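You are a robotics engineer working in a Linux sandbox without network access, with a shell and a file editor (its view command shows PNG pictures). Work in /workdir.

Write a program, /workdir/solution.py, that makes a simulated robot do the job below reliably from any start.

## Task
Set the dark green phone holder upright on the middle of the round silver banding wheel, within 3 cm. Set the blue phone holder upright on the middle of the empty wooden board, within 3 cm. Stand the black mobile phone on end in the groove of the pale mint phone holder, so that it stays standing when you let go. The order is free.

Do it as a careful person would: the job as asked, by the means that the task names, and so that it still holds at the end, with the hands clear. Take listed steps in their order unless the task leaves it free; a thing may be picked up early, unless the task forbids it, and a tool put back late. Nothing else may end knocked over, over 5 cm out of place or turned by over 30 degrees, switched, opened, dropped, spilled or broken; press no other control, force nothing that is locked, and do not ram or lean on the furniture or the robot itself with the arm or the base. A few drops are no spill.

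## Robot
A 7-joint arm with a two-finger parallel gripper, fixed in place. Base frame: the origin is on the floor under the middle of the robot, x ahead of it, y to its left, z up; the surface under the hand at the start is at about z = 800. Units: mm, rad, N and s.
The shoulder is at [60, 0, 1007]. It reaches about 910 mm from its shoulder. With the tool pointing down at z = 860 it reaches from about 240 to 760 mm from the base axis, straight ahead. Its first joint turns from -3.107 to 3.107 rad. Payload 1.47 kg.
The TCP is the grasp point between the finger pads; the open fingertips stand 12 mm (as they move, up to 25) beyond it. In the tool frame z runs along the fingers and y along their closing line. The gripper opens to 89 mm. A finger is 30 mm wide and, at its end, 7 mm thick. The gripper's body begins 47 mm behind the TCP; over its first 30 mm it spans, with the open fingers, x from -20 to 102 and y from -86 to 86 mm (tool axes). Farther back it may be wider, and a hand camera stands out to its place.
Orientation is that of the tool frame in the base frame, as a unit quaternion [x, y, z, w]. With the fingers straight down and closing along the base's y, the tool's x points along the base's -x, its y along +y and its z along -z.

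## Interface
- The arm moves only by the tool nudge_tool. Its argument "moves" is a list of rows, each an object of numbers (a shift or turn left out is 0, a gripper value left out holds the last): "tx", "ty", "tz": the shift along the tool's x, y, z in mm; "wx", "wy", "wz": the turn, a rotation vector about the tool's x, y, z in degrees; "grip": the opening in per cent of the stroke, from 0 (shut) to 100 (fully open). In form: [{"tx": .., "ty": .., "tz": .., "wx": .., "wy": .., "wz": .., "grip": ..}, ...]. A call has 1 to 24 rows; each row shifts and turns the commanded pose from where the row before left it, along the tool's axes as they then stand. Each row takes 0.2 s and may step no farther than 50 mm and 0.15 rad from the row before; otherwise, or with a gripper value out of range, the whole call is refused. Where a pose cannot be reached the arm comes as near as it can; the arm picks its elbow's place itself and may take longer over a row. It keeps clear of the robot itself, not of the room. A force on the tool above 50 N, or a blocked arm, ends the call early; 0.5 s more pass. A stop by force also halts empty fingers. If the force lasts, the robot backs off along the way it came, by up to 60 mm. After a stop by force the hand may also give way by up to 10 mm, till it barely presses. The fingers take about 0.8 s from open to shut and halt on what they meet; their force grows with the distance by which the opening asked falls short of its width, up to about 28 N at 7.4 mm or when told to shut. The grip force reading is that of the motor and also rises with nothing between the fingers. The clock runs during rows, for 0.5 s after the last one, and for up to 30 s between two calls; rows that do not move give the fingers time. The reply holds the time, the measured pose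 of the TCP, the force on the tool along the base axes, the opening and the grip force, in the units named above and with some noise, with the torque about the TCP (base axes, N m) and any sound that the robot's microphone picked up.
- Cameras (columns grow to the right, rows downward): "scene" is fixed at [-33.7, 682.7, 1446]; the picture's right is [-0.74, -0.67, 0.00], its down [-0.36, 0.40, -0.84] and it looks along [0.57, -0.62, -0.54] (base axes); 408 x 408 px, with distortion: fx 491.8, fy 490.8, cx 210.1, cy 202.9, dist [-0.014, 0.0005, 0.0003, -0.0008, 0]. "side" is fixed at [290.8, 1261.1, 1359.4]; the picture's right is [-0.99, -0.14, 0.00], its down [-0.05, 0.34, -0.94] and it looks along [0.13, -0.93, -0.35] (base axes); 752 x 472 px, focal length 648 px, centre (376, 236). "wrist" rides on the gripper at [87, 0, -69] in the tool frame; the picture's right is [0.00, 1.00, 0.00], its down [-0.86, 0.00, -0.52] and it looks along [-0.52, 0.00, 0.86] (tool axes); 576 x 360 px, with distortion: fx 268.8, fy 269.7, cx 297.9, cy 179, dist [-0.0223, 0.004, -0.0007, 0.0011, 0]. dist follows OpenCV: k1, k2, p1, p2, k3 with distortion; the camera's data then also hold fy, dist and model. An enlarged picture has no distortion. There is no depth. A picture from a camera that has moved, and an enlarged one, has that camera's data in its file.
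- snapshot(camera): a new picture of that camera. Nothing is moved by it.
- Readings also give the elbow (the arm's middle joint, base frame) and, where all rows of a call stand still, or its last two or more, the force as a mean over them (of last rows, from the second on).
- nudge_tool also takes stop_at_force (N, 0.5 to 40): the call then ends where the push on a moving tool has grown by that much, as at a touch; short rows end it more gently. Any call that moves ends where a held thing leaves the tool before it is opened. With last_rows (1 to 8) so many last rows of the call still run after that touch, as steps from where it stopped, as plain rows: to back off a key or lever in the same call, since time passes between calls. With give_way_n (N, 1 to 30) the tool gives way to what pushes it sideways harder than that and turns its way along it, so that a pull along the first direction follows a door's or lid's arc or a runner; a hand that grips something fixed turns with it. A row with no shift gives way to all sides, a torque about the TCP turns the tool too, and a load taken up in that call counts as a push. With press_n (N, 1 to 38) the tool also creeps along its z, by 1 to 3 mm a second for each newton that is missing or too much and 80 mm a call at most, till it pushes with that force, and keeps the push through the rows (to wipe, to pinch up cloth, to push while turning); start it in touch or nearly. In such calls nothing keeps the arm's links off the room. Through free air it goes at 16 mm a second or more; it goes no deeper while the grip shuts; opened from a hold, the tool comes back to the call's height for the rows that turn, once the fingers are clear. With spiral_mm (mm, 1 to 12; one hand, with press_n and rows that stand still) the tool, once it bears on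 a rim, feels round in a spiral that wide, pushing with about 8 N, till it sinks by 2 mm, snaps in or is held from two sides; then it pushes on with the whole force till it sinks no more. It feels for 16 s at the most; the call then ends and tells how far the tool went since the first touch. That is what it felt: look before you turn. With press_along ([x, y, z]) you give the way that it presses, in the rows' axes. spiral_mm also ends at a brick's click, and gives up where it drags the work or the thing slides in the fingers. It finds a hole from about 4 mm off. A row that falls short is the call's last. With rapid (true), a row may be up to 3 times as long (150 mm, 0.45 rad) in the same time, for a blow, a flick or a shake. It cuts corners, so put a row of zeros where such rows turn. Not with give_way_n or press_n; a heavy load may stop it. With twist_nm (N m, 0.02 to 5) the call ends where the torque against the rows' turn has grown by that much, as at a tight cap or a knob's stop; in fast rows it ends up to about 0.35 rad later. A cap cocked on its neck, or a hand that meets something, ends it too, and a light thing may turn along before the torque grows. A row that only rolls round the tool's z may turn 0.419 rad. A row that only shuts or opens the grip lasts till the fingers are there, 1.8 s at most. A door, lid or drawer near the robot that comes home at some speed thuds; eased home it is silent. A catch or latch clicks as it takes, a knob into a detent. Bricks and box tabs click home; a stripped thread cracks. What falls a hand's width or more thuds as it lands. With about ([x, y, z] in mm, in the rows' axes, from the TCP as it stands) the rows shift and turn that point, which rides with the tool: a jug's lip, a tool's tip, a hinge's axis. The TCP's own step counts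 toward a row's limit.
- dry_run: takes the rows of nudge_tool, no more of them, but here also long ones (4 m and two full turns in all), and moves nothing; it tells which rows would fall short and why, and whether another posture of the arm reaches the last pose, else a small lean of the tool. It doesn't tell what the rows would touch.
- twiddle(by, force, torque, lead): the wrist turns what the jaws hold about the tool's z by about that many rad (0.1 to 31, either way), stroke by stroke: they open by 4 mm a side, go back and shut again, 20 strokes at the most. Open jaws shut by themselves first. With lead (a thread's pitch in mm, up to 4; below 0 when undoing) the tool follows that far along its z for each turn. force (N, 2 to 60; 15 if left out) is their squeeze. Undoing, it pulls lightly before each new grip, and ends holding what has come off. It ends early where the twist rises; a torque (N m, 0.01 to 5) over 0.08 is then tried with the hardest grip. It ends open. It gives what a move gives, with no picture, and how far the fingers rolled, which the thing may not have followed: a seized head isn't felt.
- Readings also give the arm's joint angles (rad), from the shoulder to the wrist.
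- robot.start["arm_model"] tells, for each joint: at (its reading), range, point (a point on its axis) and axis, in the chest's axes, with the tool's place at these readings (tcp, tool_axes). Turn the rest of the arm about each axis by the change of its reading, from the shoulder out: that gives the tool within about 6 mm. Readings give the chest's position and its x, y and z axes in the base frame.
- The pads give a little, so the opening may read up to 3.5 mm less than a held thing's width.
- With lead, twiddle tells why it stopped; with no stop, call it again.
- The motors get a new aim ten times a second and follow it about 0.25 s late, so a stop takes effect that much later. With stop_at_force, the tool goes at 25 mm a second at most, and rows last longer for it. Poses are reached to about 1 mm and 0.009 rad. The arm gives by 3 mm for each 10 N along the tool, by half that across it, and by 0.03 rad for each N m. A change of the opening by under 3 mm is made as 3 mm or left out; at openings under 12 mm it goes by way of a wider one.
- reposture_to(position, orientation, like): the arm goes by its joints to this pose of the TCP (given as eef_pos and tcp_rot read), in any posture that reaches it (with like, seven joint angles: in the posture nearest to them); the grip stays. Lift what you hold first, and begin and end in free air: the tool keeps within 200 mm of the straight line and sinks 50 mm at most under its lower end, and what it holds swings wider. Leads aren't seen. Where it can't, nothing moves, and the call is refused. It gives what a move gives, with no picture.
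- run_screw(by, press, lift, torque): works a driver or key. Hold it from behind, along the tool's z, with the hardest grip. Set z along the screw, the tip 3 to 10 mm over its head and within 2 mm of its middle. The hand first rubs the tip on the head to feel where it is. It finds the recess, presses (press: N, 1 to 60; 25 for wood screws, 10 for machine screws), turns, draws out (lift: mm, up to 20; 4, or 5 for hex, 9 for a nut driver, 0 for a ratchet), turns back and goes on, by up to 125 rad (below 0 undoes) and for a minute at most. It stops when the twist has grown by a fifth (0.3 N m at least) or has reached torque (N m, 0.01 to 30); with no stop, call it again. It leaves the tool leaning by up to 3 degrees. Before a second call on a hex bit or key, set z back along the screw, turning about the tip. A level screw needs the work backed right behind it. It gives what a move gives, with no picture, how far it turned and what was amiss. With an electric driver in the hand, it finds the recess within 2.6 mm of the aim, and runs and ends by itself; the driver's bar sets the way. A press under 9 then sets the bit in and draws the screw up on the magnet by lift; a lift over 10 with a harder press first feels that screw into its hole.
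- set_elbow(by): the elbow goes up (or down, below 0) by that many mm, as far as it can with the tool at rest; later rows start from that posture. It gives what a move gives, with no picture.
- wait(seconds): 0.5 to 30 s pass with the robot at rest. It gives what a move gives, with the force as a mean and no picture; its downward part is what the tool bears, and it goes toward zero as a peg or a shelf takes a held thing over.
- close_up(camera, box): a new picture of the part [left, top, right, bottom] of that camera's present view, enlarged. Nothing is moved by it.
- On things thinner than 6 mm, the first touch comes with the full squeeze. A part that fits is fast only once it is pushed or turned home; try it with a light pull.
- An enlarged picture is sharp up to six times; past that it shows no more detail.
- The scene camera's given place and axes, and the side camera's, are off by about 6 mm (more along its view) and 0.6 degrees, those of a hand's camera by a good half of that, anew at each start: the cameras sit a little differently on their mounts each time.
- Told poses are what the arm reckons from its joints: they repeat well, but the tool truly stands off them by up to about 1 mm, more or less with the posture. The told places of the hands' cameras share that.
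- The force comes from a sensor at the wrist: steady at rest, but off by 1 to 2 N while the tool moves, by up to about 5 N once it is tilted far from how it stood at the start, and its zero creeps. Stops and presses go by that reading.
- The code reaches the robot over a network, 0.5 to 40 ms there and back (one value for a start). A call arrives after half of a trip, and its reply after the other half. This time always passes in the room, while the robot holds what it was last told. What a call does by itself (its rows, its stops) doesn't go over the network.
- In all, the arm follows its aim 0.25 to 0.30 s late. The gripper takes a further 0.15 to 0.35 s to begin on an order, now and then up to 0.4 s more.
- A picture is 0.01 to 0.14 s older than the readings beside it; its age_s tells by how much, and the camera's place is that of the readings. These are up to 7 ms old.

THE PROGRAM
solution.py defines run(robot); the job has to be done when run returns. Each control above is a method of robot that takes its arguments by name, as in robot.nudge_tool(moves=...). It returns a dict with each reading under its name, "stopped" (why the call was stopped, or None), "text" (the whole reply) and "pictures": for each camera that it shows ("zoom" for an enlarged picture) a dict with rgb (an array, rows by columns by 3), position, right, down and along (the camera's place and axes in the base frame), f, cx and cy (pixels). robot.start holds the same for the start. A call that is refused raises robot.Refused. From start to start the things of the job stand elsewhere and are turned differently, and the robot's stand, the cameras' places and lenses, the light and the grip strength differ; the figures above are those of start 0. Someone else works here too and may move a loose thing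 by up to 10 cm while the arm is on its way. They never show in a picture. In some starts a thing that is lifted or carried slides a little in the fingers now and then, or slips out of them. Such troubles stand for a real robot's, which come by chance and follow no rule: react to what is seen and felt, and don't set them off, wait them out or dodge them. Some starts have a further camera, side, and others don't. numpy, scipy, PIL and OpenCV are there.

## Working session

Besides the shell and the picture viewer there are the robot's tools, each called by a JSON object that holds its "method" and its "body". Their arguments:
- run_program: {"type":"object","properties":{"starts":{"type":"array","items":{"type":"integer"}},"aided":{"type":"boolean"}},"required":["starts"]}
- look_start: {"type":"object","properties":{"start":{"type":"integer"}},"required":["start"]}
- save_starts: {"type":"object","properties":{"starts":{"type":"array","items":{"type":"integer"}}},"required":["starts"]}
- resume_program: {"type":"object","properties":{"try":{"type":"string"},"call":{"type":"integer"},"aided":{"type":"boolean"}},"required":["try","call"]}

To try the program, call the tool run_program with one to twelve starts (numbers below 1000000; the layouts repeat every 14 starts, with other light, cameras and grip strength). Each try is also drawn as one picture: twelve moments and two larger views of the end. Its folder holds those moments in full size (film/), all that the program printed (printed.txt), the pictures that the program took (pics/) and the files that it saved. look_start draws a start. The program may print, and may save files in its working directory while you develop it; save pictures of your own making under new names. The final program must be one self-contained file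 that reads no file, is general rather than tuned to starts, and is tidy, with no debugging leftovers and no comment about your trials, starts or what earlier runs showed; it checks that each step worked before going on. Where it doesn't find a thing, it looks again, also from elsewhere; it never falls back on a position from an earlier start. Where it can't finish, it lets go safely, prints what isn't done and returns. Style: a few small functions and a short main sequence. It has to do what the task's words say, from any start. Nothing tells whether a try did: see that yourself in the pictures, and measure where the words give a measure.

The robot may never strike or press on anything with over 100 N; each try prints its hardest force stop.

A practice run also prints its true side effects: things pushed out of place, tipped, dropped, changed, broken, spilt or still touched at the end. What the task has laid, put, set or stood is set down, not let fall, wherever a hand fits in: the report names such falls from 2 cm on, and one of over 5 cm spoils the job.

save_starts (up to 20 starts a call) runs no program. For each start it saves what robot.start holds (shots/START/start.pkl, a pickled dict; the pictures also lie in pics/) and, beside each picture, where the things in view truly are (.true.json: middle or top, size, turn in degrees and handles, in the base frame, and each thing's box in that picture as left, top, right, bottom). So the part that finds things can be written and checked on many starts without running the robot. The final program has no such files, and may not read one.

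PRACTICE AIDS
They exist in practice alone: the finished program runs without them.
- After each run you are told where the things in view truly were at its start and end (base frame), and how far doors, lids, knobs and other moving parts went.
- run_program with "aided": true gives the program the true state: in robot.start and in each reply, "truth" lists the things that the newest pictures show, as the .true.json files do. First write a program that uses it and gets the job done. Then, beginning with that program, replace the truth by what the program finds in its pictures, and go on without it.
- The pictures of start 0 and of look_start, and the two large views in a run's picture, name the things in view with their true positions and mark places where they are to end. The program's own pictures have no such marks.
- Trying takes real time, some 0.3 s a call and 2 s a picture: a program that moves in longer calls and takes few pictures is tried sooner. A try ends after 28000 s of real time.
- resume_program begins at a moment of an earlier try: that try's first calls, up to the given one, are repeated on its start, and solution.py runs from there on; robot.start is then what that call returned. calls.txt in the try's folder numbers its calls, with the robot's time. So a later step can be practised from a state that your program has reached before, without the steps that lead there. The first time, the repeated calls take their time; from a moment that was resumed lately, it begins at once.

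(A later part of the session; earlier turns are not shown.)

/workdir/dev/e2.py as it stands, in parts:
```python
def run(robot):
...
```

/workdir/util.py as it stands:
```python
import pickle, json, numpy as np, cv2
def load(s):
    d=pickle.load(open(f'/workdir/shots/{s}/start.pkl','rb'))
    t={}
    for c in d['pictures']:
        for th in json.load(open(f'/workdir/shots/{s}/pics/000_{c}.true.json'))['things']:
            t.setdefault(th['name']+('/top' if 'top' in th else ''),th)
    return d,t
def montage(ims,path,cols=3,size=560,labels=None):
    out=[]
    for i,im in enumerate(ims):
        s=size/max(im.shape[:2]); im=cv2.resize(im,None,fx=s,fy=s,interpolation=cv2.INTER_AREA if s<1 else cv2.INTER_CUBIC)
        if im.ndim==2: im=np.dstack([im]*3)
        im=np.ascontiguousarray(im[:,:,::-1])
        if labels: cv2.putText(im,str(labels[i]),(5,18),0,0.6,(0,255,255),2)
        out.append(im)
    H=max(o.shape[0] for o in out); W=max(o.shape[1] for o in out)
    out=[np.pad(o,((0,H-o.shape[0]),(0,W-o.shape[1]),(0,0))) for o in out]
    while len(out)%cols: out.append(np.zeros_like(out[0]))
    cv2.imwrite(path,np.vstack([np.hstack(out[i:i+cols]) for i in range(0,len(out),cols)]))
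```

```bash
cd /workdir; cat > dev/p1.py <<'E'
"""Sets the dark green holder on the banding wheel and the blue one on the board,
and stands the phone in the mint holder.

Things are found by fitting their outlines to pictures of the hand camera. Grips
and paths are chosen by reach and by clearance. Units: mm, degrees (joints: rad), N.
Frames are 4 x 4 matrices; a thing's frame lies in the middle of its underside.
"""
from collections import namedtuple

import cv2
import numpy as np
from scipy.optimize import least_squares
from scipy.spatial import cKDTree
from scipy.spatial.transform import Rotation


class Setback(Exception):
    """A step did not go as planned."""


# ---------------------------------------------------------------- geometry

def frame(x=0.0, y=0.0, z=0.0, yaw=0.0, pitch=0.0):
    """Frame(s) at x, y, z whose x axis heads towards yaw and is raised by pitch."""
    x, y, z, a, b = np.broadcast_arrays(x, y, z, np.radians(yaw), np.radians(pitch))
    ca, sa, cb, sb, nil = np.cos(a), np.sin(a), np.cos(b), np.sin(b), 0.0 * x
    rows = [[ca * cb, -sa, -ca * sb, x], [sa * cb, ca, -sa * sb, y],
            [sb, nil, cb, z], [nil, nil, nil, nil + 1]]
    return np.moveaxis(np.array(rows, float), (0, 1), (-2, -1))


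def tool_frame(x, y, z, heading, tilt):
    """Tool pose with the camera towards heading and the fingers tilted that way."""
    return frame(x, y, z, heading, tilt) @ np.diag([1.0, -1.0, -1.0, 1.0])


def apply(pose, points):
    return np.asarray(points, float) @ np.swapaxes(pose[..., :3, :3], -1, -2) + pose[..., None, :3, 3]


def raised(pose, height):
    return frame(z=height) @ pose


def yaw_of(pose):
    return np.degrees(np.arctan2(pose[1, 0], pose[0, 0]))


def wrap(angle):
    return (angle + 180.0) % 360.0 - 180.0


def grid(*axes):
    return np.stack(np.meshgrid(*axes, indexing="ij"), -1).reshape(-1, len(axes)).astype(float)


def apart(a, b):
    """Distance and angle between two frames."""
    step = np.linalg.inv(a) @ b
    return np.linalg.norm(step[:3, 3]), np.degrees(Rotation.from_matrix(step[:3, :3]).magnitude())


# ---------------------------------------------------------------- shapes

def slab(length, width, low, high, radius=0.0, x=0.0):
    """Corners of a plate with rounded corners."""
    angle = np.radians(np.arange(5.0, 360.0, 10.0) if radius else [45, 135, 225, 315])
    way = np.c_[np.cos(angle), np.sin(angle)]
    rim = np.sign(way) * [length / 2 - radius, width / 2 - radius] + radius * way + [x, 0]
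    return np.vstack([np.c_[rim, np.full(len(rim), z)] for z in (low, high)])


def roll(x, width, height, length):
    """Corners of a clay roll that lies along y."""
    angle = np.radians(np.arange(0.0, 360.0, 15.0))
    way = np.c_[np.cos(angle), np.sin(angle)]
    rim = np.sign(way) * np.abs(way) ** 0.85 * [width / 2, height / 2] + [x, height / 2]
    return np.vstack([np.insert(rim, 1, y, axis=1) for y in (-length / 2, length / 2)])


def holder(big, small, length):
    """Two rolls (x, width, height) on a floor, the big one towards -x."""
    floor = slab(small[0] - big[0], length - 1, 0, GROOVE_FLOOR, x=(big[0] + small[0]) / 2)
    return [roll(*big, length), roll(*small, length), floor]


GROOVE_FLOOR = 6.0
GROOVE_X = 8.0
PHONE_LENGTH, PHONE_WIDTH, PHONE_THICKNESS = 154.0, 76.0, 11.0

# Convex parts of each thing. The phone's x axis points to its top end.
SHAPES = {
    "wheel": [slab(180, 180, 50, 60, radius=89.9)],
    "board": [slab(300, 220, 0, 12)],
    "phone": [slab(PHONE_LENGTH - 1, PHONE_WIDTH - 1, 2, PHONE_THICKNESS - 1, radius=11)],
    "lime": holder((-25.0, 38.0, 38.0), (31.0, 26.0, 28.0), 78.0),
    "mint": holder((-20.7, 42.0, 38.0), (28.2, 24.0, 27.0), 73.5),
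    "blue": holder((-20.2, 35.0, 34.0), (26.0, 23.5, 27.5), 74.0),
    "green": holder((-25.5, 33.2, 33.0), (28.8, 27.0, 28.0), 73.0),
}


def top_of(name):
    return max(part[:, 2].max() for part in SHAPES[name])


def solid(name, pitch=3.0):
    """Points that fill a thing, from its top down to what it stands on."""
    filled = []
    for part in SHAPES[name]:
        low, high = part.min(0), part.max(0)
        counts = np.ceil((high - [low[0], low[1], 0]) / pitch).astype(int) + 1
        points = grid(*(np.linspace(a, b, n) for a, b, n in zip([low[0], low[1], 0], high, counts)))
        filled.append(points[np.hypot(*points[:, :2].T) <= np.hypot(*part[:, :2].T).max() + 0.1])
    return np.vstack(filled)


def fingertip(opening):
    """How far the fingertips stand beyond the TCP; they swing forward as they shut."""
    return np.sqrt(55.0 ** 2 - (opening / 2 - 8.9) ** 2) - 30.0


def hand_points(opening):
    """Points on the outside of the hand, in the tool frame."""
    half, tip, across = opening / 2, fingertip(opening), np.linspace(-16, 16, 5)
    side = np.vstack([
        grid(across, [half, half + 7], [tip, tip - 14]),
        grid([-8, 8], [half + 14], [tip - 11, tip - 26]),
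        grid([-9, 9], [half + 22], [tip - 42]), grid([-9, 9], [half + 42], [tip - 68]),
        grid([-22, 22], [0, 25, 50], [-47]), grid([-36, 36], [0, 50], [-110]),
        grid([-58], [0, 20], [-74, -112]), grid([80, 104], [14], [-52]), grid([110], [14], [-72])])
    return np.vstack([side, side * [1, -1, 1]])
E
cat > dev/p2.py <<'E'


# ---------------------------------------------------------------- the arm

OPEN = 88.8
SAFE_HEIGHT = 1000.0
HOME = tool_frame(480, 0, 1080, 0, 0)


class Kinematics:
    """The arm's model; every method works on many postures at once."""

    def __init__(self, start):
        model, chest = start["arm_model"], np.eye(4)
        chest[:3, :3], chest[:3, 3] = np.transpose(start["chest axes"]), start["chest position"]
        self.zero, self.limits = np.array(model["at"]), np.array(model["range"]).T
        self.points, self.axes = apply(chest, model["point"]), np.array(model["axis"]) @ chest[:3, :3].T
        tool = np.eye(4)
        tool[:3, :3], tool[:3, 3] = np.transpose(model["tool_axes"]), model["tcp"]
        self.tool = chest @ tool

    def forward(self, joints):
        """Tool poses, and the points and axes of the joints."""
        moved, points, axes = np.tile(np.eye(4), (len(joints), 1, 1)), [], []
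        for point, axis, angle in zip(self.points, self.axes, (joints - self.zero).T):
            points.append(moved[:, :3, :3] @ point + moved[:, :3, 3])
            axes.append(moved[:, :3, :3] @ axis)
            turn = np.tile(np.eye(4), (len(joints), 1, 1))
            turn[:, :3, :3] = Rotation.from_rotvec(np.outer(angle, axis)).as_matrix()
            turn[:, :3, 3] = point - turn[:, :3, :3] @ point
            moved = moved @ turn
        return moved @ self.tool, np.stack(points, 1), np.stack(axes, 1)

    def solve(self, poses, joints, rounds):
        """Postures near the given ones that reach the poses, and by how much they miss."""
        low, high = self.limits[0] + 0.12, self.limits[1] - 0.12
        for _ in range(rounds + 1):
            tool, points, axes = self.forward(joints)
            turn = Rotation.from_matrix(poses[:, :3, :3] @ tool[:, :3, :3].transpose(0, 2, 1)).as_rotvec()
            error = np.c_[poses[:, :3, 3] - tool[:, :3, 3], 200 * turn]
            rates = np.concatenate([np.cross(axes, tool[:, None, :3, 3] - points), 200 * axes], 2)
            rates *= np.where((joints <= low) | (joints >= high), 0.1, 1.0)[..., None]
            normal = rates.transpose(0, 2, 1) @ rates + 100 * np.eye(6)
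            step = (rates @ np.linalg.solve(normal, error[..., None]))[..., 0]
            step *= np.minimum(1, 0.4 / (np.abs(step).max(1, keepdims=True) + 1e-9))
            joints = np.clip(joints + step, low, high)
        return joints, np.linalg.norm(error, axis=1)

    def posture(self, poses):
        """Postures with the elbow up that reach the poses, and by how much they miss."""
        bearing = np.arctan2(poses[:, 1, 3], poses[:, 0, 3] - self.points[0, 0])
        heading = np.arctan2(poses[:, 0, 1], -poses[:, 1, 1])
        seeds = np.tile([0.0, 0.4, 0.0, 1.6, 0.0, 1.2, 0.0], (len(poses), 1))
        seeds[:, 0], seeds[:, 6] = bearing, np.radians(wrap(np.degrees(bearing - heading)))
        return self.solve(poses, seeds, 40)

    def follow(self, paths, joints):
        """Postures along paths of poses, and the worst miss of each path."""
        postures, worst = [], np.zeros(len(paths))
        for poses in paths.transpose(1, 0, 2, 3):
            joints, miss = self.solve(poses, joints, 4)
            postures.append(joints)
            worst = np.maximum(worst, miss)
        return np.stack(postures, 1), worst


def rows_through(start, poses, step, turn=6.0):
    """Rows for nudge_tool that lead from start straight through the poses."""
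    rows = []
    for pose in poses:
        shift = start[:3, :3].T @ (pose[:3, 3] - start[:3, 3])
        spin = Rotation.from_matrix(start[:3, :3].T @ pose[:3, :3]).as_rotvec(degrees=True)
        count = int(max(1, np.ceil(np.linalg.norm(shift) / step), np.ceil(np.linalg.norm(spin) / turn)))
        for done in range(count):
            along = Rotation.from_rotvec(-spin * done / count, degrees=True).apply(shift)
            rows.append(dict(zip(("tx", "ty", "tz", "wx", "wy", "wz"), (np.r_[along, spin] / count).tolist())))
        start = pose
    return rows


class Arm:
    """Moves the robot and keeps its latest readings."""

    def __init__(self, robot):
        self.robot, self.model = robot, Kinematics(robot.start)
        self.read(robot.start)

    def read(self, reply):
        self.pose = np.eye(4)
        self.pose[:3, :3] = Rotation.from_quat(reply["tcp_rot"]).as_matrix()
        self.pose[:3, 3] = reply["eef_pos"]
        self.joints, self.force = np.array(reply["joint angles"]), np.array(reply["contact_force"])
        self.opening, self.squeeze = reply["grip_width"], reply["finger_force"]
        return reply["stopped"]

    def run_rows(self, rows, **options):
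        """Returns why the rows were stopped, or None."""
        for first in range(0, len(rows), 24):
            stopped = self.read(self.robot.nudge_tool(moves=rows[first:first + 24], **options))
            if stopped:
                return stopped
        return None

    def move(self, *poses, step=35.0, **options):
        stopped = self.run_rows(rows_through(self.pose, poses, step), **options)
        if stopped:
            raise Setback(f"a move was stopped: {stopped}")
        if apart(self.pose, poses[-1])[0] > 12:
            raise Setback("a move fell short")

    def settle(self, pose):
        """Removes the small error that a longer move leaves."""
        for _ in range(3):
            distance, angle = apart(self.pose, pose)
            if distance < 0.5 and angle < 0.4:
                break
            self.move(pose)

    def feel_down(self, depth, force=3.0):
        """Creeps down by depth at most; tells whether something was touched."""
        start = self.pose[2, 3]
        stopped = self.run_rows(rows_through(self.pose, [raised(self.pose, -depth)], 1.0), stop_at_force=force)
        return bool(stopped) or start - self.pose[2, 3] < depth - 2

    def grip(self, opening):
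        self.read(self.robot.nudge_tool(moves=[{"grip": float(min(100, 100 * opening / OPEN))}]))

    def above(self, pose):
        """The pose at a height that clears everything, drawn in a little if it is far out."""
        if pose[2, 3] >= SAFE_HEIGHT - 5:
            return pose
        reach = np.hypot(*pose[:2, 3])
        inward = pose[:2, 3] * np.clip((reach - 620) / 2, 0, 60) / reach
        return frame(*-inward, SAFE_HEIGHT - pose[2, 3]) @ pose

    def swing(self, pose, like):
        self.read(self.robot.reposture_to(position=pose[:3, 3].tolist(), like=like.tolist(),
                                          orientation=Rotation.from_matrix(pose[:3, :3]).as_quat().tolist()))

    def travel(self, pose, like=None):
        """Takes the empty hand to a pose, high over the things on the table."""
        if self.pose[2, 3] < SAFE_HEIGHT - 5:
            self.run_rows(rows_through(self.pose, [self.above(self.pose)], 35.0))
        high = self.above(pose)
        like = self.model.posture(high[None])[0][0] if like is None else like
        try:
            self.swing(high, like)
        except self.robot.Refused:
            self.swing(HOME, self.model.posture(HOME[None])[0][0])
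            self.swing(high, like)
        self.move(pose)
E
cat > dev/p4.py <<'E'


# ---------------------------------------------------------------- planning

HOVER = 90.0
INSERT_LEAN, REST_LEAN = 4.0, 13.0

# tool: the tool's pose in the thing's frame; opening: before the fingers shut; width: after
Grip = namedtuple("Grip", "tool opening width cost")
# pivot: the frame in the thing that is to end at x, y, z, yaw, pitch
Goal = namedtuple("Goal", "pivot place cost")
Plan = namedtuple("Plan", "grip goal posture keys")


def low_grip(x, heading, tilt, gap, opening, width, cost):
    """A grip centred on x whose lowest fingertip corner ends gap above the table."""
    lean = np.radians(tilt)
    back = 8 * np.sin(lean) * np.array([np.cos(np.radians(heading)), np.sin(np.radians(heading))])
    height = gap + fingertip(width) * np.cos(lean) + 16 * abs(np.sin(lean))
    return Grip(tool_frame(x - back[0], -back[1], height, heading, tilt), opening, width, cost)


def holder_grips(name):
    """By the ends of the rolls, across both rolls, or across the big roll."""
    big, small, _ = SHAPES[name]
    length, span, girth = np.ptp(big[:, 1]), small[:, 0].max() - big[:, 0].min(), np.ptp(big[:, 0])
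    middle = big[:, 0].mean()
    kinds = [(middle + 10, 0, 4, OPEN, length, 0), (middle + 10, 0, 14, OPEN, length, 6),
             (middle, 90, 9, girth + 10, girth, 10)]
    if span < OPEN - 10:
        kinds.append((0, 90, 4, OPEN, span, 2))
    return [low_grip(x, heading + flip, tilt, gap, opening, width, cost + abs(tilt) / 4)
            for x, heading, gap, opening, width, cost in kinds
            for flip in (0, 180) for tilt in (0, 12, 24, 34, 42, 48, 54, 60)]


def phone_grips():
    """By the long sides, below the buttons, tilted so that the hand stays up when the phone stands."""
    return [low_grip(x, heading, tilt, 1.0, OPEN, PHONE_WIDTH, abs(tilt) / 3)
            for heading, tilt, x in ((0, -15, -9), (0, -20, -9), (0, -25, -9), (180, 45, -4), (180, 52, -4),
                                     (180, -15, -9), (180, -22, -9), (0, 45, -7), (0, 52, -7))]


def holder_goals(name, base, world):
    """The middle of the base's top, at any turn."""
    x, y, z = world.poses[base][:3, 3] + [0, 0, top_of(base)]
    yaw = yaw_of(world.poses[name])
    return [Goal(np.eye(4), (x, y, z, yaw + turn, 0), abs(turn) / 60) for turn in range(-180, 181, 30)]


def phone_goals(world):
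    """One end in the groove and the screen towards the small roll; rather the top end up."""
    x, y, z = apply(world.poses["mint"], [[GROOVE_X, 0, GROOVE_FLOOR]])[0]
    goals = []
    for flip, cost in ((0, 0), (180, 30)):
        foot = frame(yaw=flip) @ frame(-PHONE_LENGTH / 2, 0, PHONE_THICKNESS / 2)
        yaw = yaw_of(world.poses["phone"] @ foot)
        turn = wrap(yaw_of(world.poses["mint"]) + 180 - yaw)
        goals += [Goal(foot, (x, y, z, yaw + way, 90 - INSERT_LEAN), cost + abs(way) / 60)
                  for way in (turn, turn - np.copysign(360, turn))]
    return goals


def path_keys(pose, goal, height):
    """Rows x, y, z, yaw, pitch of the pivot: up, across, tip up, down."""
    start = pose @ goal.pivot
    x, y, z, yaw, pitch = goal.place
    first = [*start[:3, 3], yaw + wrap(yaw_of(start) - yaw) if abs(yaw - yaw_of(start)) < 1 else yaw_of(start), 0]
    return np.array([first, [*first[:2], height, first[3], 0], [x, y, height, yaw, 0],
                     [x, y, height, yaw, pitch], goal.place], float)


def between(keys, counts):
    """Frames evenly spread between the key rows, the first row left out."""
    rows = [np.linspace(a, b, count + 1)[1:] for a, b, count in zip(keys, keys[1:], counts)]
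    return frame(*np.vstack(rows).T)


def clearance(points, obstacles):
    """Least distance of each set of points from the obstacles, 100 at most."""
    return np.minimum(obstacles.query(points, distance_upper_bound=100.0)[0], 100.0).min(-1)


def arm_clearance(model, postures, obstacles, table):
    """Clearance of the forearm and the wrist."""
    tool, points, _ = model.forward(postures.reshape(-1, 7))
    chain = [points[:, 3], points[:, 4], apply(tool, [[0, 0, -247]])[:, 0], apply(tool, [[0, 0, -140]])[:, 0]]
    centres = np.concatenate([np.linspace(a, b, count, axis=1) for a, b, count in zip(chain, chain[1:], (8, 2, 4))], 1)
    free = np.minimum(clearance(centres, obstacles), centres[..., 2].min(-1) - table) - 48
    return free.reshape(postures.shape[:-1])


def crowding(free, least, plenty):
    """Cost of a clearance: nothing from plenty on, and no go under least."""
    return np.where(free < least, np.inf, 25 * np.clip((plenty - free) / (plenty - least), 0, 1) ** 2)


def strain(model, postures, miss):
    """Cost of postures that are nearly stretched out or near a joint's limit."""
    points = model.forward(postures.reshape(-1, 7))[1]
    reach = np.linalg.norm(points[:, 4] - points[:, 1], axis=1).reshape(len(postures), -1).max(1)
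    longest = np.linalg.norm(np.diff(model.points[[1, 3, 4]], axis=0), axis=1).sum()
    room = np.minimum(postures - model.limits[0], model.limits[1] - postures).min((1, 2))
    return np.where(miss > 3, np.inf, crowding(longest - reach, 1, 25) + crowding(room, 0.1, 0.5))


def usable_grips(model, world, name, grips):
    """The best grips that can be reached from above: cost, grip, posture over it and at it."""
    tools = np.array([world.poses[name] @ grip.tool for grip in grips])
    paths = np.stack([raised(tools, height) for height in (HOVER, HOVER / 2, 20, 10, 0)], 1)
    postures, miss = model.follow(paths, model.posture(paths[:, 0])[0])
    others, own = world.obstacles(but=[name]), world.obstacles(only=[name])
    hands = apply(paths, np.array([hand_points(grip.opening) for grip in grips])[:, None])
    costs = (strain(model, postures, miss) + [grip.cost for grip in grips]
             + crowding(clearance(hands, others).min(1), 2, 12) + crowding(clearance(hands, own).min(1), 2, 5)
             + crowding(hands[:, -1, :, 2].min(1) - world.table, 0, 1)
             + crowding(arm_clearance(model, postures, others, world.table).min(1), 5, 30))
    return [(costs[i], grips[i], postures[i, 0], postures[i, -1]) for i in np.argsort(costs)[:6] if np.isfinite(costs[i])]


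def make_plan(model, world, name, grips, goals):
    """The cheapest way to grip the thing and carry it, as low as is safe, to one of the goals."""
    pose, plans, costs, starts = world.poses[name], [], [], []
    for cost, grip, over, at in usable_grips(model, world, name, grips):
        for goal in goals:
            for lift in (25, 60, 85, 125):
                plans.append(Plan(grip, goal, over, path_keys(pose, goal, max(pose[2, 3], goal.place[2]) + lift)))
                costs.append(cost + goal.cost + lift / 8)
                starts.append(at)
    if not plans:
        raise Setback("there is no room or reach for a grip")
    things = np.array([between(plan.keys, (2, 20, 6, 3)) @ np.linalg.inv(plan.goal.pivot) for plan in plans])
    paths = things @ np.array([plan.grip.tool for plan in plans])[:, None]
    postures, miss = model.follow(paths, np.array(starts))
    others = world.obstacles(but=[name])
    hands = apply(paths, np.array([hand_points(plan.grip.opening) for plan in plans])[:, None])
    free = np.minimum(clearance(hands, others), hands[..., 2].min(-1) - world.table)
    costs = (costs + strain(model, postures, miss) + crowding(free[:, 2:].min(1), 3, 20)
             + crowding(clearance(apply(things[:, 2:28], solid(name, 30.0)), others).min(1), 8, 18)
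             + crowding(arm_clearance(model, postures, others, world.table).min(1), 5, 30))
    if not np.isfinite(costs.min()):
        raise Setback("there is no free path to its place")
    return plans[np.argmin(costs)]
E
cat > dev/plantest.py <<'E'
import sys,time; sys.path.insert(0,'/workdir')
from util import *
exec(''.join(open(f'/workdir/dev/p{k}.py').read() for k in (1,2,4)))
np.set_printoptions(suppress=True,precision=2,linewidth=170)
NAMES={'green':'dark green phone holder','blue':'blue phone holder','phone':'mobile phone','board':'ware board/top','wheel':'banding wheel top/top'}
class W:
    def __init__(s,t):
        s.table=800.; s.poses={}
        for k,n in NAMES.items():
            c=t[n].get('centre',t[n].get('top')); s.poses[k]=frame(c[0],c[1],800,t[n]['yaw']+(90 if k=='phone' else 0))
        g=t['mint phone holder groove/top']['top']; s.poses['mint']=frame(g[0],g[1]+8,800,-90)
    def obstacles(s,but=(),only=None):
        return cKDTree(np.vstack([apply(p,solid(k)) for k,p in s.poses.items() if k not in but and (only is None or k in only)]))
def tilt(T): return np.degrees(np.arcsin(T[2,0]))
if __name__=='__main__':
  for s in range(14):
    d,t=load(s); w=W(t); m=Kinematics(d)
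    for name,base in (('green','wheel'),('blue','board'),('phone',None)):
        t0=time.time()
        try:
            p=make_plan(m,w,name,phone_grips() if base is None else holder_grips(name),phone_goals(w) if base is None else holder_goals(name,base,w))
            print(s,name,'tilt %.0f hd %.0f w %.0f'%(tilt(p.grip.tool),yaw_of(p.grip.tool),p.grip.width),'turn %.0f z %.0f'%(p.keys[2,3]-p.keys[0,3],p.keys[2,2]),p.posture,'cost %.1f t %.1f'%(p.goal.cost,time.time()-t0))
            if base: w.poses[name]=frame(*p.goal.place)
        except Setback as e: print(s,name,e)
E
python3 dev/plantest.py
```

```text
Still running in the background as job /tmp/bash_jobs.1000/a5e41c444b4e (pid 1202).
```

```bash
cd /workdir; kill -- -$(cat /tmp/bash_jobs.1000/a5e41c444b4e/pid); sleep 1; cat /tmp/bash_jobs.1000/a5e41c444b4e/stdout; cat > /tmp/prof.py <<'E'
import sys; sys.path.insert(0,'/workdir/dev')
from plantest import *
import cProfile,pstats
d,t=load(0); w=W(t); m=Kinematics(d)
cProfile.run("p=make_plan(m,w,'green',holder_grips('green'),holder_goals('green','wheel',w))",'/tmp/p')
pstats.Stats('/tmp/p').sort_stats('tottime').print_stats(5)
E
timeout 200 python3 /tmp/prof.py | tail -12
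```

```text
   Ordered by: internal time
   List reduced from 192 to 5 due to restriction <5>

   ncalls  tottime  percall  cumtime  percall filename:lineno(function)
        6    1.983    0.330    1.986    0.331 <string>:362(clearance)
      225    0.155    0.001    0.206    0.001 <string>:154(forward)
       37    0.087    0.002    0.447    0.012 <string>:166(solve)
       18    0.063    0.003    0.063    0.003 <string>:37(apply)
```

```bash
cd /workdir; python3 - <<'E'
s=open('dev/p4.py').read()
s=s.replace('''def clearance(points, obstacles):
    """Least distance of each set of points from the obstacles, 100 at most."""
    return np.minimum(obstacles.query(points, distance_upper_bound=100.0)[0], 100.0).min(-1)''','''def clearance(points, obstacles, most=20.0):
    """Least distance of each set of points from the obstacles, as far as it matters."""
    distance, near = np.full(points.shape[:-1], most), points[..., 2] < obstacles.maxes[2] + most
    distance[near] = np.minimum(obstacles.query(points[near], distance_upper_bound=most)[0], most)
    return distance.min(-1)''')
s=s.replace("clearance(centres, obstacles), centres","clearance(centres, obstacles, 80.0), centres")
open('dev/p4.py','w').write(s)
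s=open('dev/plantest.py').read()
s=s.replace("if k not in but and (only is None or k in only)]))","if k not in but and (only is None or k in only)]),balanced_tree=False)")
open('dev/plantest.py','w').write(s)
E
timeout 200 python3 /tmp/prof.py | tail -9 | cut -c1-120;  timeout 400 python3 -u dev/plantest.py
```

```text
   ncalls  tottime  percall  cumtime  percall filename:lineno(function)
      225    0.228    0.001    0.313    0.001 <string>:154(forward)
       37    0.144    0.004    0.694    0.019 <string>:166(solve)
       18    0.091    0.005    0.091    0.005 <string>:37(apply)


0 green tilt 0 hd 0 w 73 turn 0 z 885 [ 0.33  0.31  0.    1.81 -0.    1.02  1.05] cost 0.0 t 0.7
0 blue tilt 12 hd 0 w 74 turn 90 z 837 [ 0.14  0.59  0.04  1.43  0.14  0.98 -0.81] cost 1.5 t 3.0
0 phone tilt -15 hd 0 w 76 turn 8 z 866 [ 0.69  0.68 -0.02  1.23 -0.17  1.43 -0.72] cost 0.1 t 0.6
1 green tilt 0 hd 180 w 73 turn 0 z 885 [ 0.36  0.88 -0.    0.87  0.    1.39  2.07] cost 0.0 t 1.0
1 blue tilt 12 hd 180 w 74 turn -60 z 837 [ 0.17  0.79 -0.04  1.05 -0.16  1.18  1.  ] cost 1.0 t 3.4
1 phone tilt -15 hd 0 w 76 turn 35 z 866 [ 0.41  0.42 -0.02  1.62 -0.14  1.32 -0.52] cost 0.6 t 0.4
2 green tilt 0 hd 180 w 73 turn 0 z 885 [0.17 0.84 0.   0.95 0.   1.36 2.02] cost 0.0 t 0.6
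2 blue tilt 12 hd 0 w 74 turn -120 z 837 [ 0.41  0.59 -0.02  1.44 -0.07  0.92  0.37] cost 2.0 t 2.7
2 phone tilt -15 hd 0 w 76 turn 3 z 866 [ 0.62  0.64 -0.03  1.28 -0.19  1.38 -0.87] cost 0.1 t 0.5
3 green tilt 24 hd 180 w 73 turn 0 z 885 [ 0.19  0.85  0.09  0.99  0.36  1.2  -1.39] cost 0.0 t 0.6
3 blue tilt 12 hd 0 w 74 turn 120 z 872 [ 0.04  0.69 -0.02  1.27 -0.09  1.    0.51] cost 2.0 t 2.9
3 phone tilt -15 hd 0 w 76 turn 3 z 866 [ 0.51  0.72 -0.03  1.16 -0.21  1.4  -0.98] cost 0.1 t 0.4
4 green tilt 24 hd 180 w 73 turn 0 z 885 [ 0.13  0.9   0.07  0.94  0.21  0.95 -0.66] cost 0.0 t 0.6
4 blue tilt 0 hd 0 w 74 turn -30 z 837 [0.07 0.71 0.   1.19 0.   1.24 2.13] cost 0.5 t 2.8
4 phone tilt -15 hd 0 w 76 turn 217 z 866 [0.54 0.43 0.03 1.71 0.11 0.76 2.72] cost 3.6 t 0.4
5 green tilt 0 hd 0 w 73 turn 0 z 885 [-0.05  0.63  0.    1.29 -0.    1.22 -2.03] cost 0.0 t 0.6
5 blue tilt 12 hd 0 w 74 turn 90 z 837 [ 0.27  0.22  0.02  1.98  0.11  0.75 -0.48] cost 1.5 t 3.3
5 phone tilt -15 hd 0 w 76 turn 125 z 866 [0.44 0.81 0.04 1.02 0.21 1.44 1.03] cost 2.1 t 0.5
6 green tilt 12 hd 180 w 73 turn 0 z 885 [ 0.32  0.85  0.04  0.95  0.17  1.27 -1.23] cost 0.0 t 0.7
6 blue tilt 24 hd -90 w 75 turn -90 z 837 [ 0.33  0.88 -0.06  1.03 -0.18  0.86  0.55] cost 1.5 t 2.8
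6 phone tilt -15 hd 0 w 76 turn 32 z 866 [ 0.55  0.51 -0.02  1.48 -0.11  1.38 -0.44] cost 0.5 t 0.5
7 green tilt 0 hd 0 w 73 turn 0 z 885 [ 0.08  0.58 -0.    1.37  0.    1.19  0.51] cost 0.0 t 0.6
7 blue tilt 34 hd 180 w 74 turn 120 z 837 [ 0.42  0.91 -0.15  1.01 -0.34  0.77  0.84] cost 2.0 t 2.5
7 phone tilt -15 hd 0 w 76 turn -46 z 866 [ 0.63  0.47 -0.06  1.6  -0.27  1.03 -1.67] cost 0.8 t 0.4
8 green tilt 0 hd 180 w 73 turn 0 z 885 [ 0.1   0.62  0.    1.3  -0.    1.22  0.01] cost 0.0 t 0.6
8 blue tilt 0 hd 0 w 74 turn -30 z 837 [ 0.61  0.83  0.    0.98 -0.    1.33  1.59] cost 0.5 t 3.0
8 phone tilt -15 hd 0 w 76 turn -70 z 866 [ 0.46  0.26 -0.05  1.94 -0.24  0.76 -2.22] cost 1.2 t 0.5
9 green tilt 0 hd 0 w 73 turn 0 z 885 [ 0.15  0.81 -0.    0.99 -0.    1.34  1.6 ] cost 0.0 t 0.6
9 blue tilt 34 hd 90 w 75 turn 90 z 837 [ 0.1   0.91  0.1   1.06  0.2   0.62 -0.48] cost 1.5 t 2.6
9 phone tilt -15 hd 0 w 76 turn 161 z 866 [0.49 0.46 0.06 1.61 0.27 1.02 1.65] cost 2.7 t 0.5
10 green tilt 0 hd 180 w 73 turn 30 z 885 [-0.09  0.86 -0.    0.9  -0.    1.38 -1.26] cost 0.5 t 0.6
10 blue tilt 24 hd 90 w 75 turn 30 z 837 [ 0.35  0.89 -0.04  1.01 -0.12  0.84  0.37] cost 0.5 t 2.7
10 phone tilt -15 hd 0 w 76 turn 189 z 866 [0.   0.27 0.06 1.9  0.3  0.94 1.61] cost 3.1 t 0.4
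11 green tilt 0 hd 180 w 73 turn 0 z 885 [ 0.67  0.83  0.    0.96 -0.    1.35  2.52] cost 0.0 t 0.6
11 blue tilt 60 hd 180 w 74 turn 60 z 837 [ 0.12  1.13  0.21  0.95  0.11  0.03 -0.34] cost 1.0 t 2.7
11 phone there is no free path to its place
12 green tilt 0 hd 0 w 73 turn 0 z 885 [ 0.28  0.64  0.    1.27 -0.    1.23  0.33] cost 0.0 t 0.6
12 blue tilt 0 hd 0 w 74 turn -90 z 837 [ 0.11  0.6   0.    1.37 -0.    1.17  0.11] cost 1.5 t 2.8
12 phone tilt -15 hd 0 w 76 turn 4 z 866 [ 0.64  0.52 -0.03  1.48 -0.19  1.31 -0.83] cost 0.1 t 0.5
13 green tilt 0 hd 180 w 73 turn 60 z 885 [-0.01  0.55  0.    1.42  0.    1.17 -0.31] cost 1.0 t 0.6
13 blue tilt 34 hd 180 w 74 turn 120 z 837 [ 0.12  0.84 -0.16  1.16 -0.35  0.69  0.86] cost 2.0 t 2.3
13 phone tilt -15 hd 0 w 76 turn 105 z 866 [0.21 0.56 0.02 1.4  0.11 1.41 0.45] cost 1.8 t 0.5
```

```bash
cd /workdir; python3 - <<'E'
s=open('dev/p4.py').read()
old=s[s.index('def path_keys'):s.index('def between')]
new='''def path_keys(pose, goal, low, high):
    """Rows x, y, z, yaw, pitch of the pivot: up to low, across to high, tip up, down."""
    start = pose @ goal.pivot
    x, y, z, yaw, pitch = goal.place
    return np.array([[*start[:3, 3], yaw_of(start), 0], [*start[:2, 3], low, yaw_of(start), 0],
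                     [x, y, high, yaw, 0], [x, y, high, yaw, pitch], goal.place], float)


'''
s=s.replace(old,new)
s=s.replace('''            for lift in (25, 60, 85, 125):
                plans.append(Plan(grip, goal, over, path_keys(pose, goal, max(pose[2, 3], goal.place[2]) + lift)))
                costs.append(cost + goal.cost + lift / 8)''','''            for lift in (28, 60, 90, 130):
                low = pose[2, 3] + lift
                plans.append(Plan(grip, goal, over, path_keys(pose, goal, low, max(low, goal.place[2] + goal.drop))))
                costs.append(cost + goal.cost + lift / 8)''')
s=s.replace('"pivot place cost"','"pivot place drop cost"').replace("yaw + turn, 0), abs","yaw + turn, 0), 28, abs").replace("90 - INSERT_LEAN), cost","90 - INSERT_LEAN), 60, cost")
s=s.replace("# pivot: the frame in the thing that is to end at x, y, z, yaw, pitch","# pivot: the frame in the thing that is to end at place (x, y, z, yaw, pitch), coming down by drop")
s=s.replace("crowding(longest - reach, 1, 25)","crowding(longest - reach, 0.5, 15)")
s=s.replace('''def usable_grips''','''def hover(tool):
    """Where the hand waits and looks before it goes down to a grip."""
    return drawn_in(raised(tool, HOVER), 25)


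def usable_grips''')
s=s.replace("paths = np.stack([raised(tools, height) for height in (HOVER, HOVER / 2, 20, 10, 0)], 1)","paths = np.array([[hover(tool)] + [raised(tool, height) for height in (top_of(name) + 8, 10, 0)] for tool in tools])")
s=s.replace("tools = np.array([world.poses[name] @ grip.tool for grip in grips])","tools = [world.poses[name] @ grip.tool for grip in grips]")
open('dev/p4.py','w').write(s)
s=open('dev/p2.py').read()
old=s[s.index('    def above'):s.index('    def swing')]
s=s.replace(old,'')
s=s.replace("self.above(","above(")
s=s.replace('''class Arm:''','''def drawn_in(pose, most):
    """A pose that is far out, brought nearer to the base."""
    reach = np.hypot(*pose[:2, 3])
    return frame(*-pose[:2, 3] / reach * most * np.clip((reach - 620) / 120, 0, 1)) @ pose


def above(pose):
    """The pose at a height that clears everything."""
    rise = SAFE_HEIGHT - pose[2, 3]
    return drawn_in(raised(pose, rise), rise / 2) if rise > 0 else pose


class Arm:''')
open('dev/p2.py','w').write(s)
E
sed -i 's/for s in range(14):/for s in map(int,sys.argv[1:]):/' dev/plantest.py; timeout 400 python3 -u dev/plantest.py 3 4 9 11
```

```text
3 green tilt 12 hd 180 w 73 turn 0 z 888 [ 0.27  0.79  0.04  1.05  0.18  1.24 -1.27] cost 0.0 t 1.2
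3 blue tilt 0 hd 0 w 74 turn 150 z 860 [-0.    0.78  0.    1.06 -0.    1.29  0.44] cost 2.5 t 4.5
3 phone tilt -15 hd 0 w 76 turn 3 z 866 [ 0.51  0.66 -0.03  1.26 -0.21  1.36 -0.97] cost 0.1 t 0.4
4 green tilt 24 hd 180 w 73 turn 0 z 888 [ 0.12  0.77  0.08  1.18  0.23  0.85 -0.69] cost 0.0 t 0.7
4 blue tilt 0 hd 0 w 74 turn -30 z 840 [0.07 0.62 0.   1.34 0.   1.19 2.13] cost 0.5 t 2.9
4 phone tilt -15 hd 0 w 76 turn 217 z 866 [0.54 0.39 0.03 1.77 0.11 0.74 2.72] cost 3.6 t 0.4
9 green tilt 0 hd 0 w 73 turn -60 z 888 [ 0.15  0.69  0.    1.22 -0.    1.23  1.6 ] cost 1.0 t 0.8
9 blue tilt 34 hd 90 w 75 turn -120 z 840 [ 0.08  0.79  0.11  1.27  0.22  0.53 -0.51] cost 2.0 t 3.9
9 phone tilt -15 hd 0 w 76 turn 161 z 866 [0.49 0.44 0.06 1.65 0.27 1.01 1.65] cost 2.7 t 0.5
11 green tilt 0 hd 180 w 73 turn 0 z 888 [ 0.67  0.71  0.    1.17 -0.    1.27  2.52] cost 0.0 t 0.7
11 blue tilt 60 hd 180 w 74 turn 60 z 840 [ 0.08  1.01  0.25  1.19  0.12 -0.08 -0.36] cost 1.0 t 3.2
11 phone there is no free path to its place
```

```bash
cd /workdir; cat > /tmp/t.py <<'E'
import sys; sys.path.insert(0,'/workdir/dev')
from plantest import *
d,t=load(11); w=W(t); m=Kinematics(d)
print(np.linalg.norm(np.diff(m.points[[1, 3, 4]], axis=0), axis=1))
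for name,gs in (('phone',phone_grips()),('blue',holder_grips('blue'))):
  T=np.array([w.poses[name]@g.tool for g in gs]); q,miss=m.posture(T); P=m.forward(q)[1]
  for g,a,b,p in zip(gs,q,miss,P):
    if name=='phone' or b<15: print('%.0f %.0f'%(tilt(g.tool),yaw_of(g.tool)),g.cost,a,'%.1f'%b,np.linalg.norm(p[4]-p[1]))
E
python3 /tmp/t.py
```

```text
[297.65 351.15]
-15 0 5.0 [0.06 0.89 0.07 1.18 0.23 0.99 1.8 ] 0.0 600.1273320483729
-20 0 6.666666666666667 [0.01 0.87 0.1  1.23 0.31 0.95 1.72] 0.0 593.7713273491905
-25 0 8.333333333333334 [-0.04  0.86  0.14  1.27  0.39  0.92  1.64] 0.0 588.3361473019588
45 180 15.0 [-0.23  0.88  0.29  1.36  0.73  0.9  -1.85] 0.0 575.7482293577056
52 180 17.333333333333332 [-0.29  0.91  0.33  1.36  0.83  0.93 -1.96] 0.0 575.272454298349
-15 180 5.0 [ 0.3   1.28 -0.18  0.44 -0.06  1.53 -1.09] 3.5 648.642356034121
-22 180 7.333333333333333 [ 0.4   1.16 -0.32  0.71 -0.04  1.45 -1.08] 18.3 641.0547620829567
45 0 15.0 [ 0.56  1.31 -0.56  0.59 -0.09  1.68  2.07] 64.4 645.8040649139451
52 0 17.333333333333332 [ 0.59  1.39 -0.66  0.52 -0.07  1.75  2.05] 77.6 647.7223112432786
42 180 10.5 [ 0.2   1.6   0.11  0.17  0.01  0.64 -0.18] 8.5 644.376909043225
48 180 12.0 [ 0.18  1.41  0.1   0.58  0.08  0.33 -0.24] 0.0 646.3053074285446
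54 180 13.5 [ 0.15  1.36  0.18  0.75  0.08  0.11 -0.3 ] 0.0 638.9768777684808
60 180 15.0 [ 0.11  1.38  0.28  0.81  0.05 -0.06 -0.37] 0.0 635.4416877361002
42 180 16.5 [ 0.2   1.57  0.11  0.19  0.01  0.65 -0.18] 8.0 645.1759024521244
48 180 18.0 [ 0.18  1.37  0.1   0.61  0.08  0.33 -0.24] 0.0 645.3052735089498
54 180 19.5 [ 0.15  1.33  0.17  0.77  0.08  0.11 -0.3 ] 0.0 637.5828163025693
60 180 21.0 [ 0.11  1.35  0.28  0.83  0.06 -0.06 -0.37] 0.0 633.6462775270412
```

```bash
cd /workdir; python3 - <<'E'
s=open('dev/p4.py').read()
old=s[s.index('def path_keys'):s.index('def clearance')]
new='''def goal_pose(goal, up=0.0, pitch=None):
    """The thing's pose at its goal, or higher and at another pitch."""
    x, y, z, yaw, final = goal.place
    return frame(x, y, z + up, yaw, final if pitch is None else pitch) @ np.linalg.inv(goal.pivot)


def carry_path(pose, goal, lift):
    """Poses of the thing: 2 up, 20 across, 6 tipping it up and 3 down."""
    up = max(goal.drop, pose[2, 3] + lift - goal.place[2])
    level = goal_pose(goal, up, 0.0)
    first, last = [*pose[:2, 3], pose[2, 3] + lift, 0], [*level[:3, 3], goal.turn]
    x, y, z, turn = np.linspace(first, last, 21)[1:].T
    return np.concatenate([raised(pose, np.array([lift / 2, lift])), frame(x, y, z, yaw_of(pose) + turn),
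                           goal_pose(goal, up, np.linspace(0, goal.place[4], 7)[1:]),
                           goal_pose(goal, np.linspace(up, 0, 4)[1:])])


'''
s=s.replace(old,new)
s=s.replace('''                low = pose[2, 3] + lift
                plans.append(Plan(grip, goal, over, path_keys(pose, goal, low, max(low, goal.place[2] + goal.drop))))
''','''                plans.append(Plan(grip, goal, over, lift))
''')
s=s.replace("between(plan.keys, (2, 20, 6, 3)) @ np.linalg.inv(plan.goal.pivot) for","carry_path(pose, plan.goal, plan.lift) for")
s=s.replace('"pivot place drop cost"','"pivot place turn drop cost"').replace("yaw + turn, 0), 28,","yaw + turn, 0), turn, 28,").replace("90 - INSERT_LEAN), 60,","90 - INSERT_LEAN), way, 60,").replace("posture keys","posture lift")
open('dev/p4.py','w').write(s)
s=open('dev/plantest.py').read()
s=s.replace("(p.keys[2,3]-p.keys[0,3],p.keys[2,2])","(p.goal.turn,p.lift)").replace("frame(*p.goal.place)","goal_pose(p.goal)")
open('dev/plantest.py','w').write(s)
E
timeout 400 python3 -u dev/plantest.py 11
cat > /tmp/t.py <<'E'
import sys; sys.path.insert(0,'/workdir/dev')
from plantest import *
d,t=load(11); w=W(t); m=Kinematics(d)
for k in ('green','blue'): del w.poses[k]
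for r in (500,600,680,720,760,800,840):
    out=''
    for yaw in range(-180,180,20):
        w.poses['phone']=frame(r*np.cos(.15),r*np.sin(.15),800,yaw+8.6)
        try:
            p=make_plan(m,w,'phone',phone_grips(),phone_goals(w)); out+=' %3.0f%s'%(tilt(p.grip.tool),'f' if p.goal.cost>=30 else ' ')
        except Setback as e: out+='   g ' if 'grip' in str(e) else '   p '
    print(r,out)
E
python3 /tmp/t.py
```

```text
11 green tilt 0 hd 180 w 73 turn 0 z 28 [ 0.67  0.71  0.    1.17 -0.    1.27  2.52] cost 0.0 t 0.9
11 blue tilt 60 hd 180 w 74 turn 60 z 28 [ 0.08  1.01  0.25  1.19  0.12 -0.08 -0.36] cost 1.0 t 3.3
11 phone tilt -15 hd 0 w 76 turn 194 z 28 [0.06 0.69 0.05 1.27 0.24 1.11 1.82] cost 3.2 t 0.4
500  -15f -20  -15  -15  -20    p    g    p  -25  -15  -15  -15  -25    p    g    g  -25  -15 
600  -15f -20  -15  -15  -15  -15  -15  -15  -15  -15  -15  -15  -15  -15  -15  -15  -15  -20 
680  -15f -25  -15  -15  -15  -15  -15  -15  -15  -15  -15  -15  -15  -15  -15  -15  -15  -20 
720  -25  -25  -15  -15  -15  -15  -15  -15  -22f -15f -15f -15  -15  -15  -15  -15  -15  -20 
760  -15  -20  -15  -15  -15  -15  -15f -15f -22f -22f -15f -15f -15f -15  -15  -15  -15  -25 
800  -15  -20  -15  -20    g    g  -15f -15f -22f -15f -15f -15f -15f   g    g  -20  -15  -25 
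840  -20  -20    p    p    g    g    p  -22f -22f -15f -15f   p    p    g    g    p  -25  -25 
```

```bash
cd /workdir; cat > dev/p5.py <<'E'


# ---------------------------------------------------------------- the job

def pick(arm, world, name, grips, goals):
    """Looks at the thing from close by, grips it and returns the plan for it."""
    for _ in range(4):
        expected = world.poses[name]
        plan = make_plan(arm.model, world, name, grips, goals(world))
        arm.travel(hover(expected @ plan.grip.tool), plan.posture)
        world.look(name)
        distance, angle = apart(expected, world.poses[name])
        if distance < 8 and angle < 8:
            break
    else:
        raise Setback("it is never where it was last seen")
    tool = world.poses[name] @ plan.grip.tool
    arm.grip(plan.grip.opening)
    arm.move(raised(tool, top_of(name) + 8))
    arm.settle(raised(tool, top_of(name) + 8))
    arm.move(tool, step=5.0, stop_at_force=6.0)
    arm.settle(tool)
    arm.grip(0)
    if abs(arm.opening - plan.grip.width) > 5:
        raise Setback(f"the fingers shut to {arm.opening:.0f} mm")
    return plan


def move_holder(arm, world, name, base):
    plan = pick(arm, world, name, holder_grips(name), lambda world: holder_goals(name, base, world))
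    path = carry_path(world.poses[name], plan.goal, plan.lift) @ plan.grip.tool
    arm.move(path[1], step=10.0)
    world.look(name)
    arm.move(*path[2:22])
    world.look(name)
    arm.move(raised(path[-1], 5), step=5.0, stop_at_force=5.0)
    print('touch', arm.feel_down(10), arm.pose[2, 3] - path[-1][2, 3], arm.force)
    arm.grip(plan.grip.opening)
    arm.move(hover(arm.pose), step=15.0)
    world.look(name)


def stand_phone(arm, world):
    plan = pick(arm, world, "phone", phone_grips(), phone_goals)
    path = carry_path(world.poses["phone"], plan.goal, plan.lift) @ plan.grip.tool
    arm.move(path[1], step=10.0)
    world.look("phone")
    arm.move(*path[2:22])
    world.look("phone")
    arm.move(*path[22:28])
    arm.settle(path[27])
    world.look("phone")
    arm.robot.snapshot(camera="scene")
    arm.move(raised(path[-1], 4), step=3.0, stop_at_force=4.0)
    print('in', arm.force)
    hinge = world.poses["mint"] @ frame(GROOVE_X, 0, GROOVE_FLOOR + 10)
    arm.move(hinge @ frame(pitch=REST_LEAN - INSERT_LEAN) @ np.linalg.inv(hinge) @ raised(path[-1], 4), step=3.0)
    print('lean', arm.force)
    print('touch', arm.feel_down(10), arm.pose[2, 3] - path[-1][2, 3], arm.force)
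    world.look("phone")
    arm.grip(OPEN)
    world.look("phone")
    arm.move(arm.pose @ frame(z=-60), step=10.0)
    world.look("phone")


def run(robot):
    arm = Arm(robot)
    world = World(arm)
    world.survey()
    for step, args in ((move_holder, ("green", "wheel")), (move_holder, ("blue", "board")), (stand_phone, ())):
        try:
            step(arm, world, *args)
        except Setback as setback:
            print("SETBACK", setback)
            world.look("phone")
            arm.grip(OPEN)
            world.survey()
E
cat > dev/aidedworld.py <<'E'

NAMES={'green':'dark green phone holder','blue':'blue phone holder','phone':'mobile phone','board':'ware board','wheel':'banding wheel base','mint':'mint phone holder','lime':'lime green phone holder'}
class World:
    def __init__(s,arm):
        s.arm=arm; s.table=800.; s.poses={}; s.raw={}; s.update(arm.robot.start)
    def update(s,rep):
        T={t['name']:t for t in rep['truth'] if 'centre' in t}
        for k,n in NAMES.items():
            if n in T:
                c=T[n]['centre']; new=frame(c[0],c[1],T[n]['foot_top_z'][0],T[n]['yaw']+(90 if k=='phone' else 0)); s.raw[k]=T[n]
                if k in s.poses and apart(new,s.poses[k])[0]>3 and s.arm.opening>85: print('  moved',k,np.round(s.poses[k][:3,3]),c,T[n]['yaw'])
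                if s.arm.opening>85 or k not in s.poses: s.poses[k]=new
    def obstacles(s,but=(),only=None):
        return cKDTree(np.vstack([apply(p,solid(k)) for k,p in s.poses.items() if k not in but and (only is None or k in only)]),balanced_tree=False)
    def survey(s):
        for x,y,h,t in ((400,-100,0,10),(560,-250,90,25),(600,0,90,31),(600,230,90,31),(560,400,90,31),(620,150,0,42)):
            s.arm.travel(tool_frame(x,y,1120,h,t)); s.update(s.arm.robot.snapshot(camera='wrist'))
    def look(s,name):
        s.update(s.arm.robot.snapshot(camera='wrist')); t=s.raw[name]
        print(name,t['centre'],t['yaw'],t['tilt'],'in tool',np.round(apply(np.linalg.inv(s.arm.pose),[t['centre']])[0],1),s.arm.opening,s.arm.squeeze,s.arm.force,s.arm.joints.round(1))
E
cat > dev/harness.py <<'E'


import pickle as _pickle, traceback as _tb
class _Spy:
    def __init__(s,robot): s._r=robot; s.start=robot.start; s.Refused=robot.Refused; s.log=[]; s.last=robot.start; s.n=0
    def __getattr__(s,name):
        f=getattr(s._r,name)
        def call(**kw):
            s.n+=1
            try: rep=f(**kw)
            except s._r.Refused as e:
                print('  refused',name,e); raise
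            if 'eef_pos' in rep: s.last=rep
            if rep.get('stopped') and 'stop_at_force' not in kw: print('  stopped',s.n,rep['stopped'])
            if name in('snapshot','close_up'):
                s.log.append(dict(n=s.n,kw=kw,pic=list(rep['pictures'].values())[0],truth=rep.get('truth'),read={k:s.last[k] for k in('eef_pos','tcp_rot','grip_width','clock')}))
            return rep
        return call
_run=run
def run(robot):
    spy=_Spy(robot)
    try: _run(spy)
    finally: _pickle.dump(dict(start=robot.start,log=spy.log),open('log.pkl','wb'))
E
cat dev/p1.py dev/p2.py dev/aidedworld.py dev/p4.py dev/p5.py dev/harness.py > solution.py
```

```text
(no output)
```

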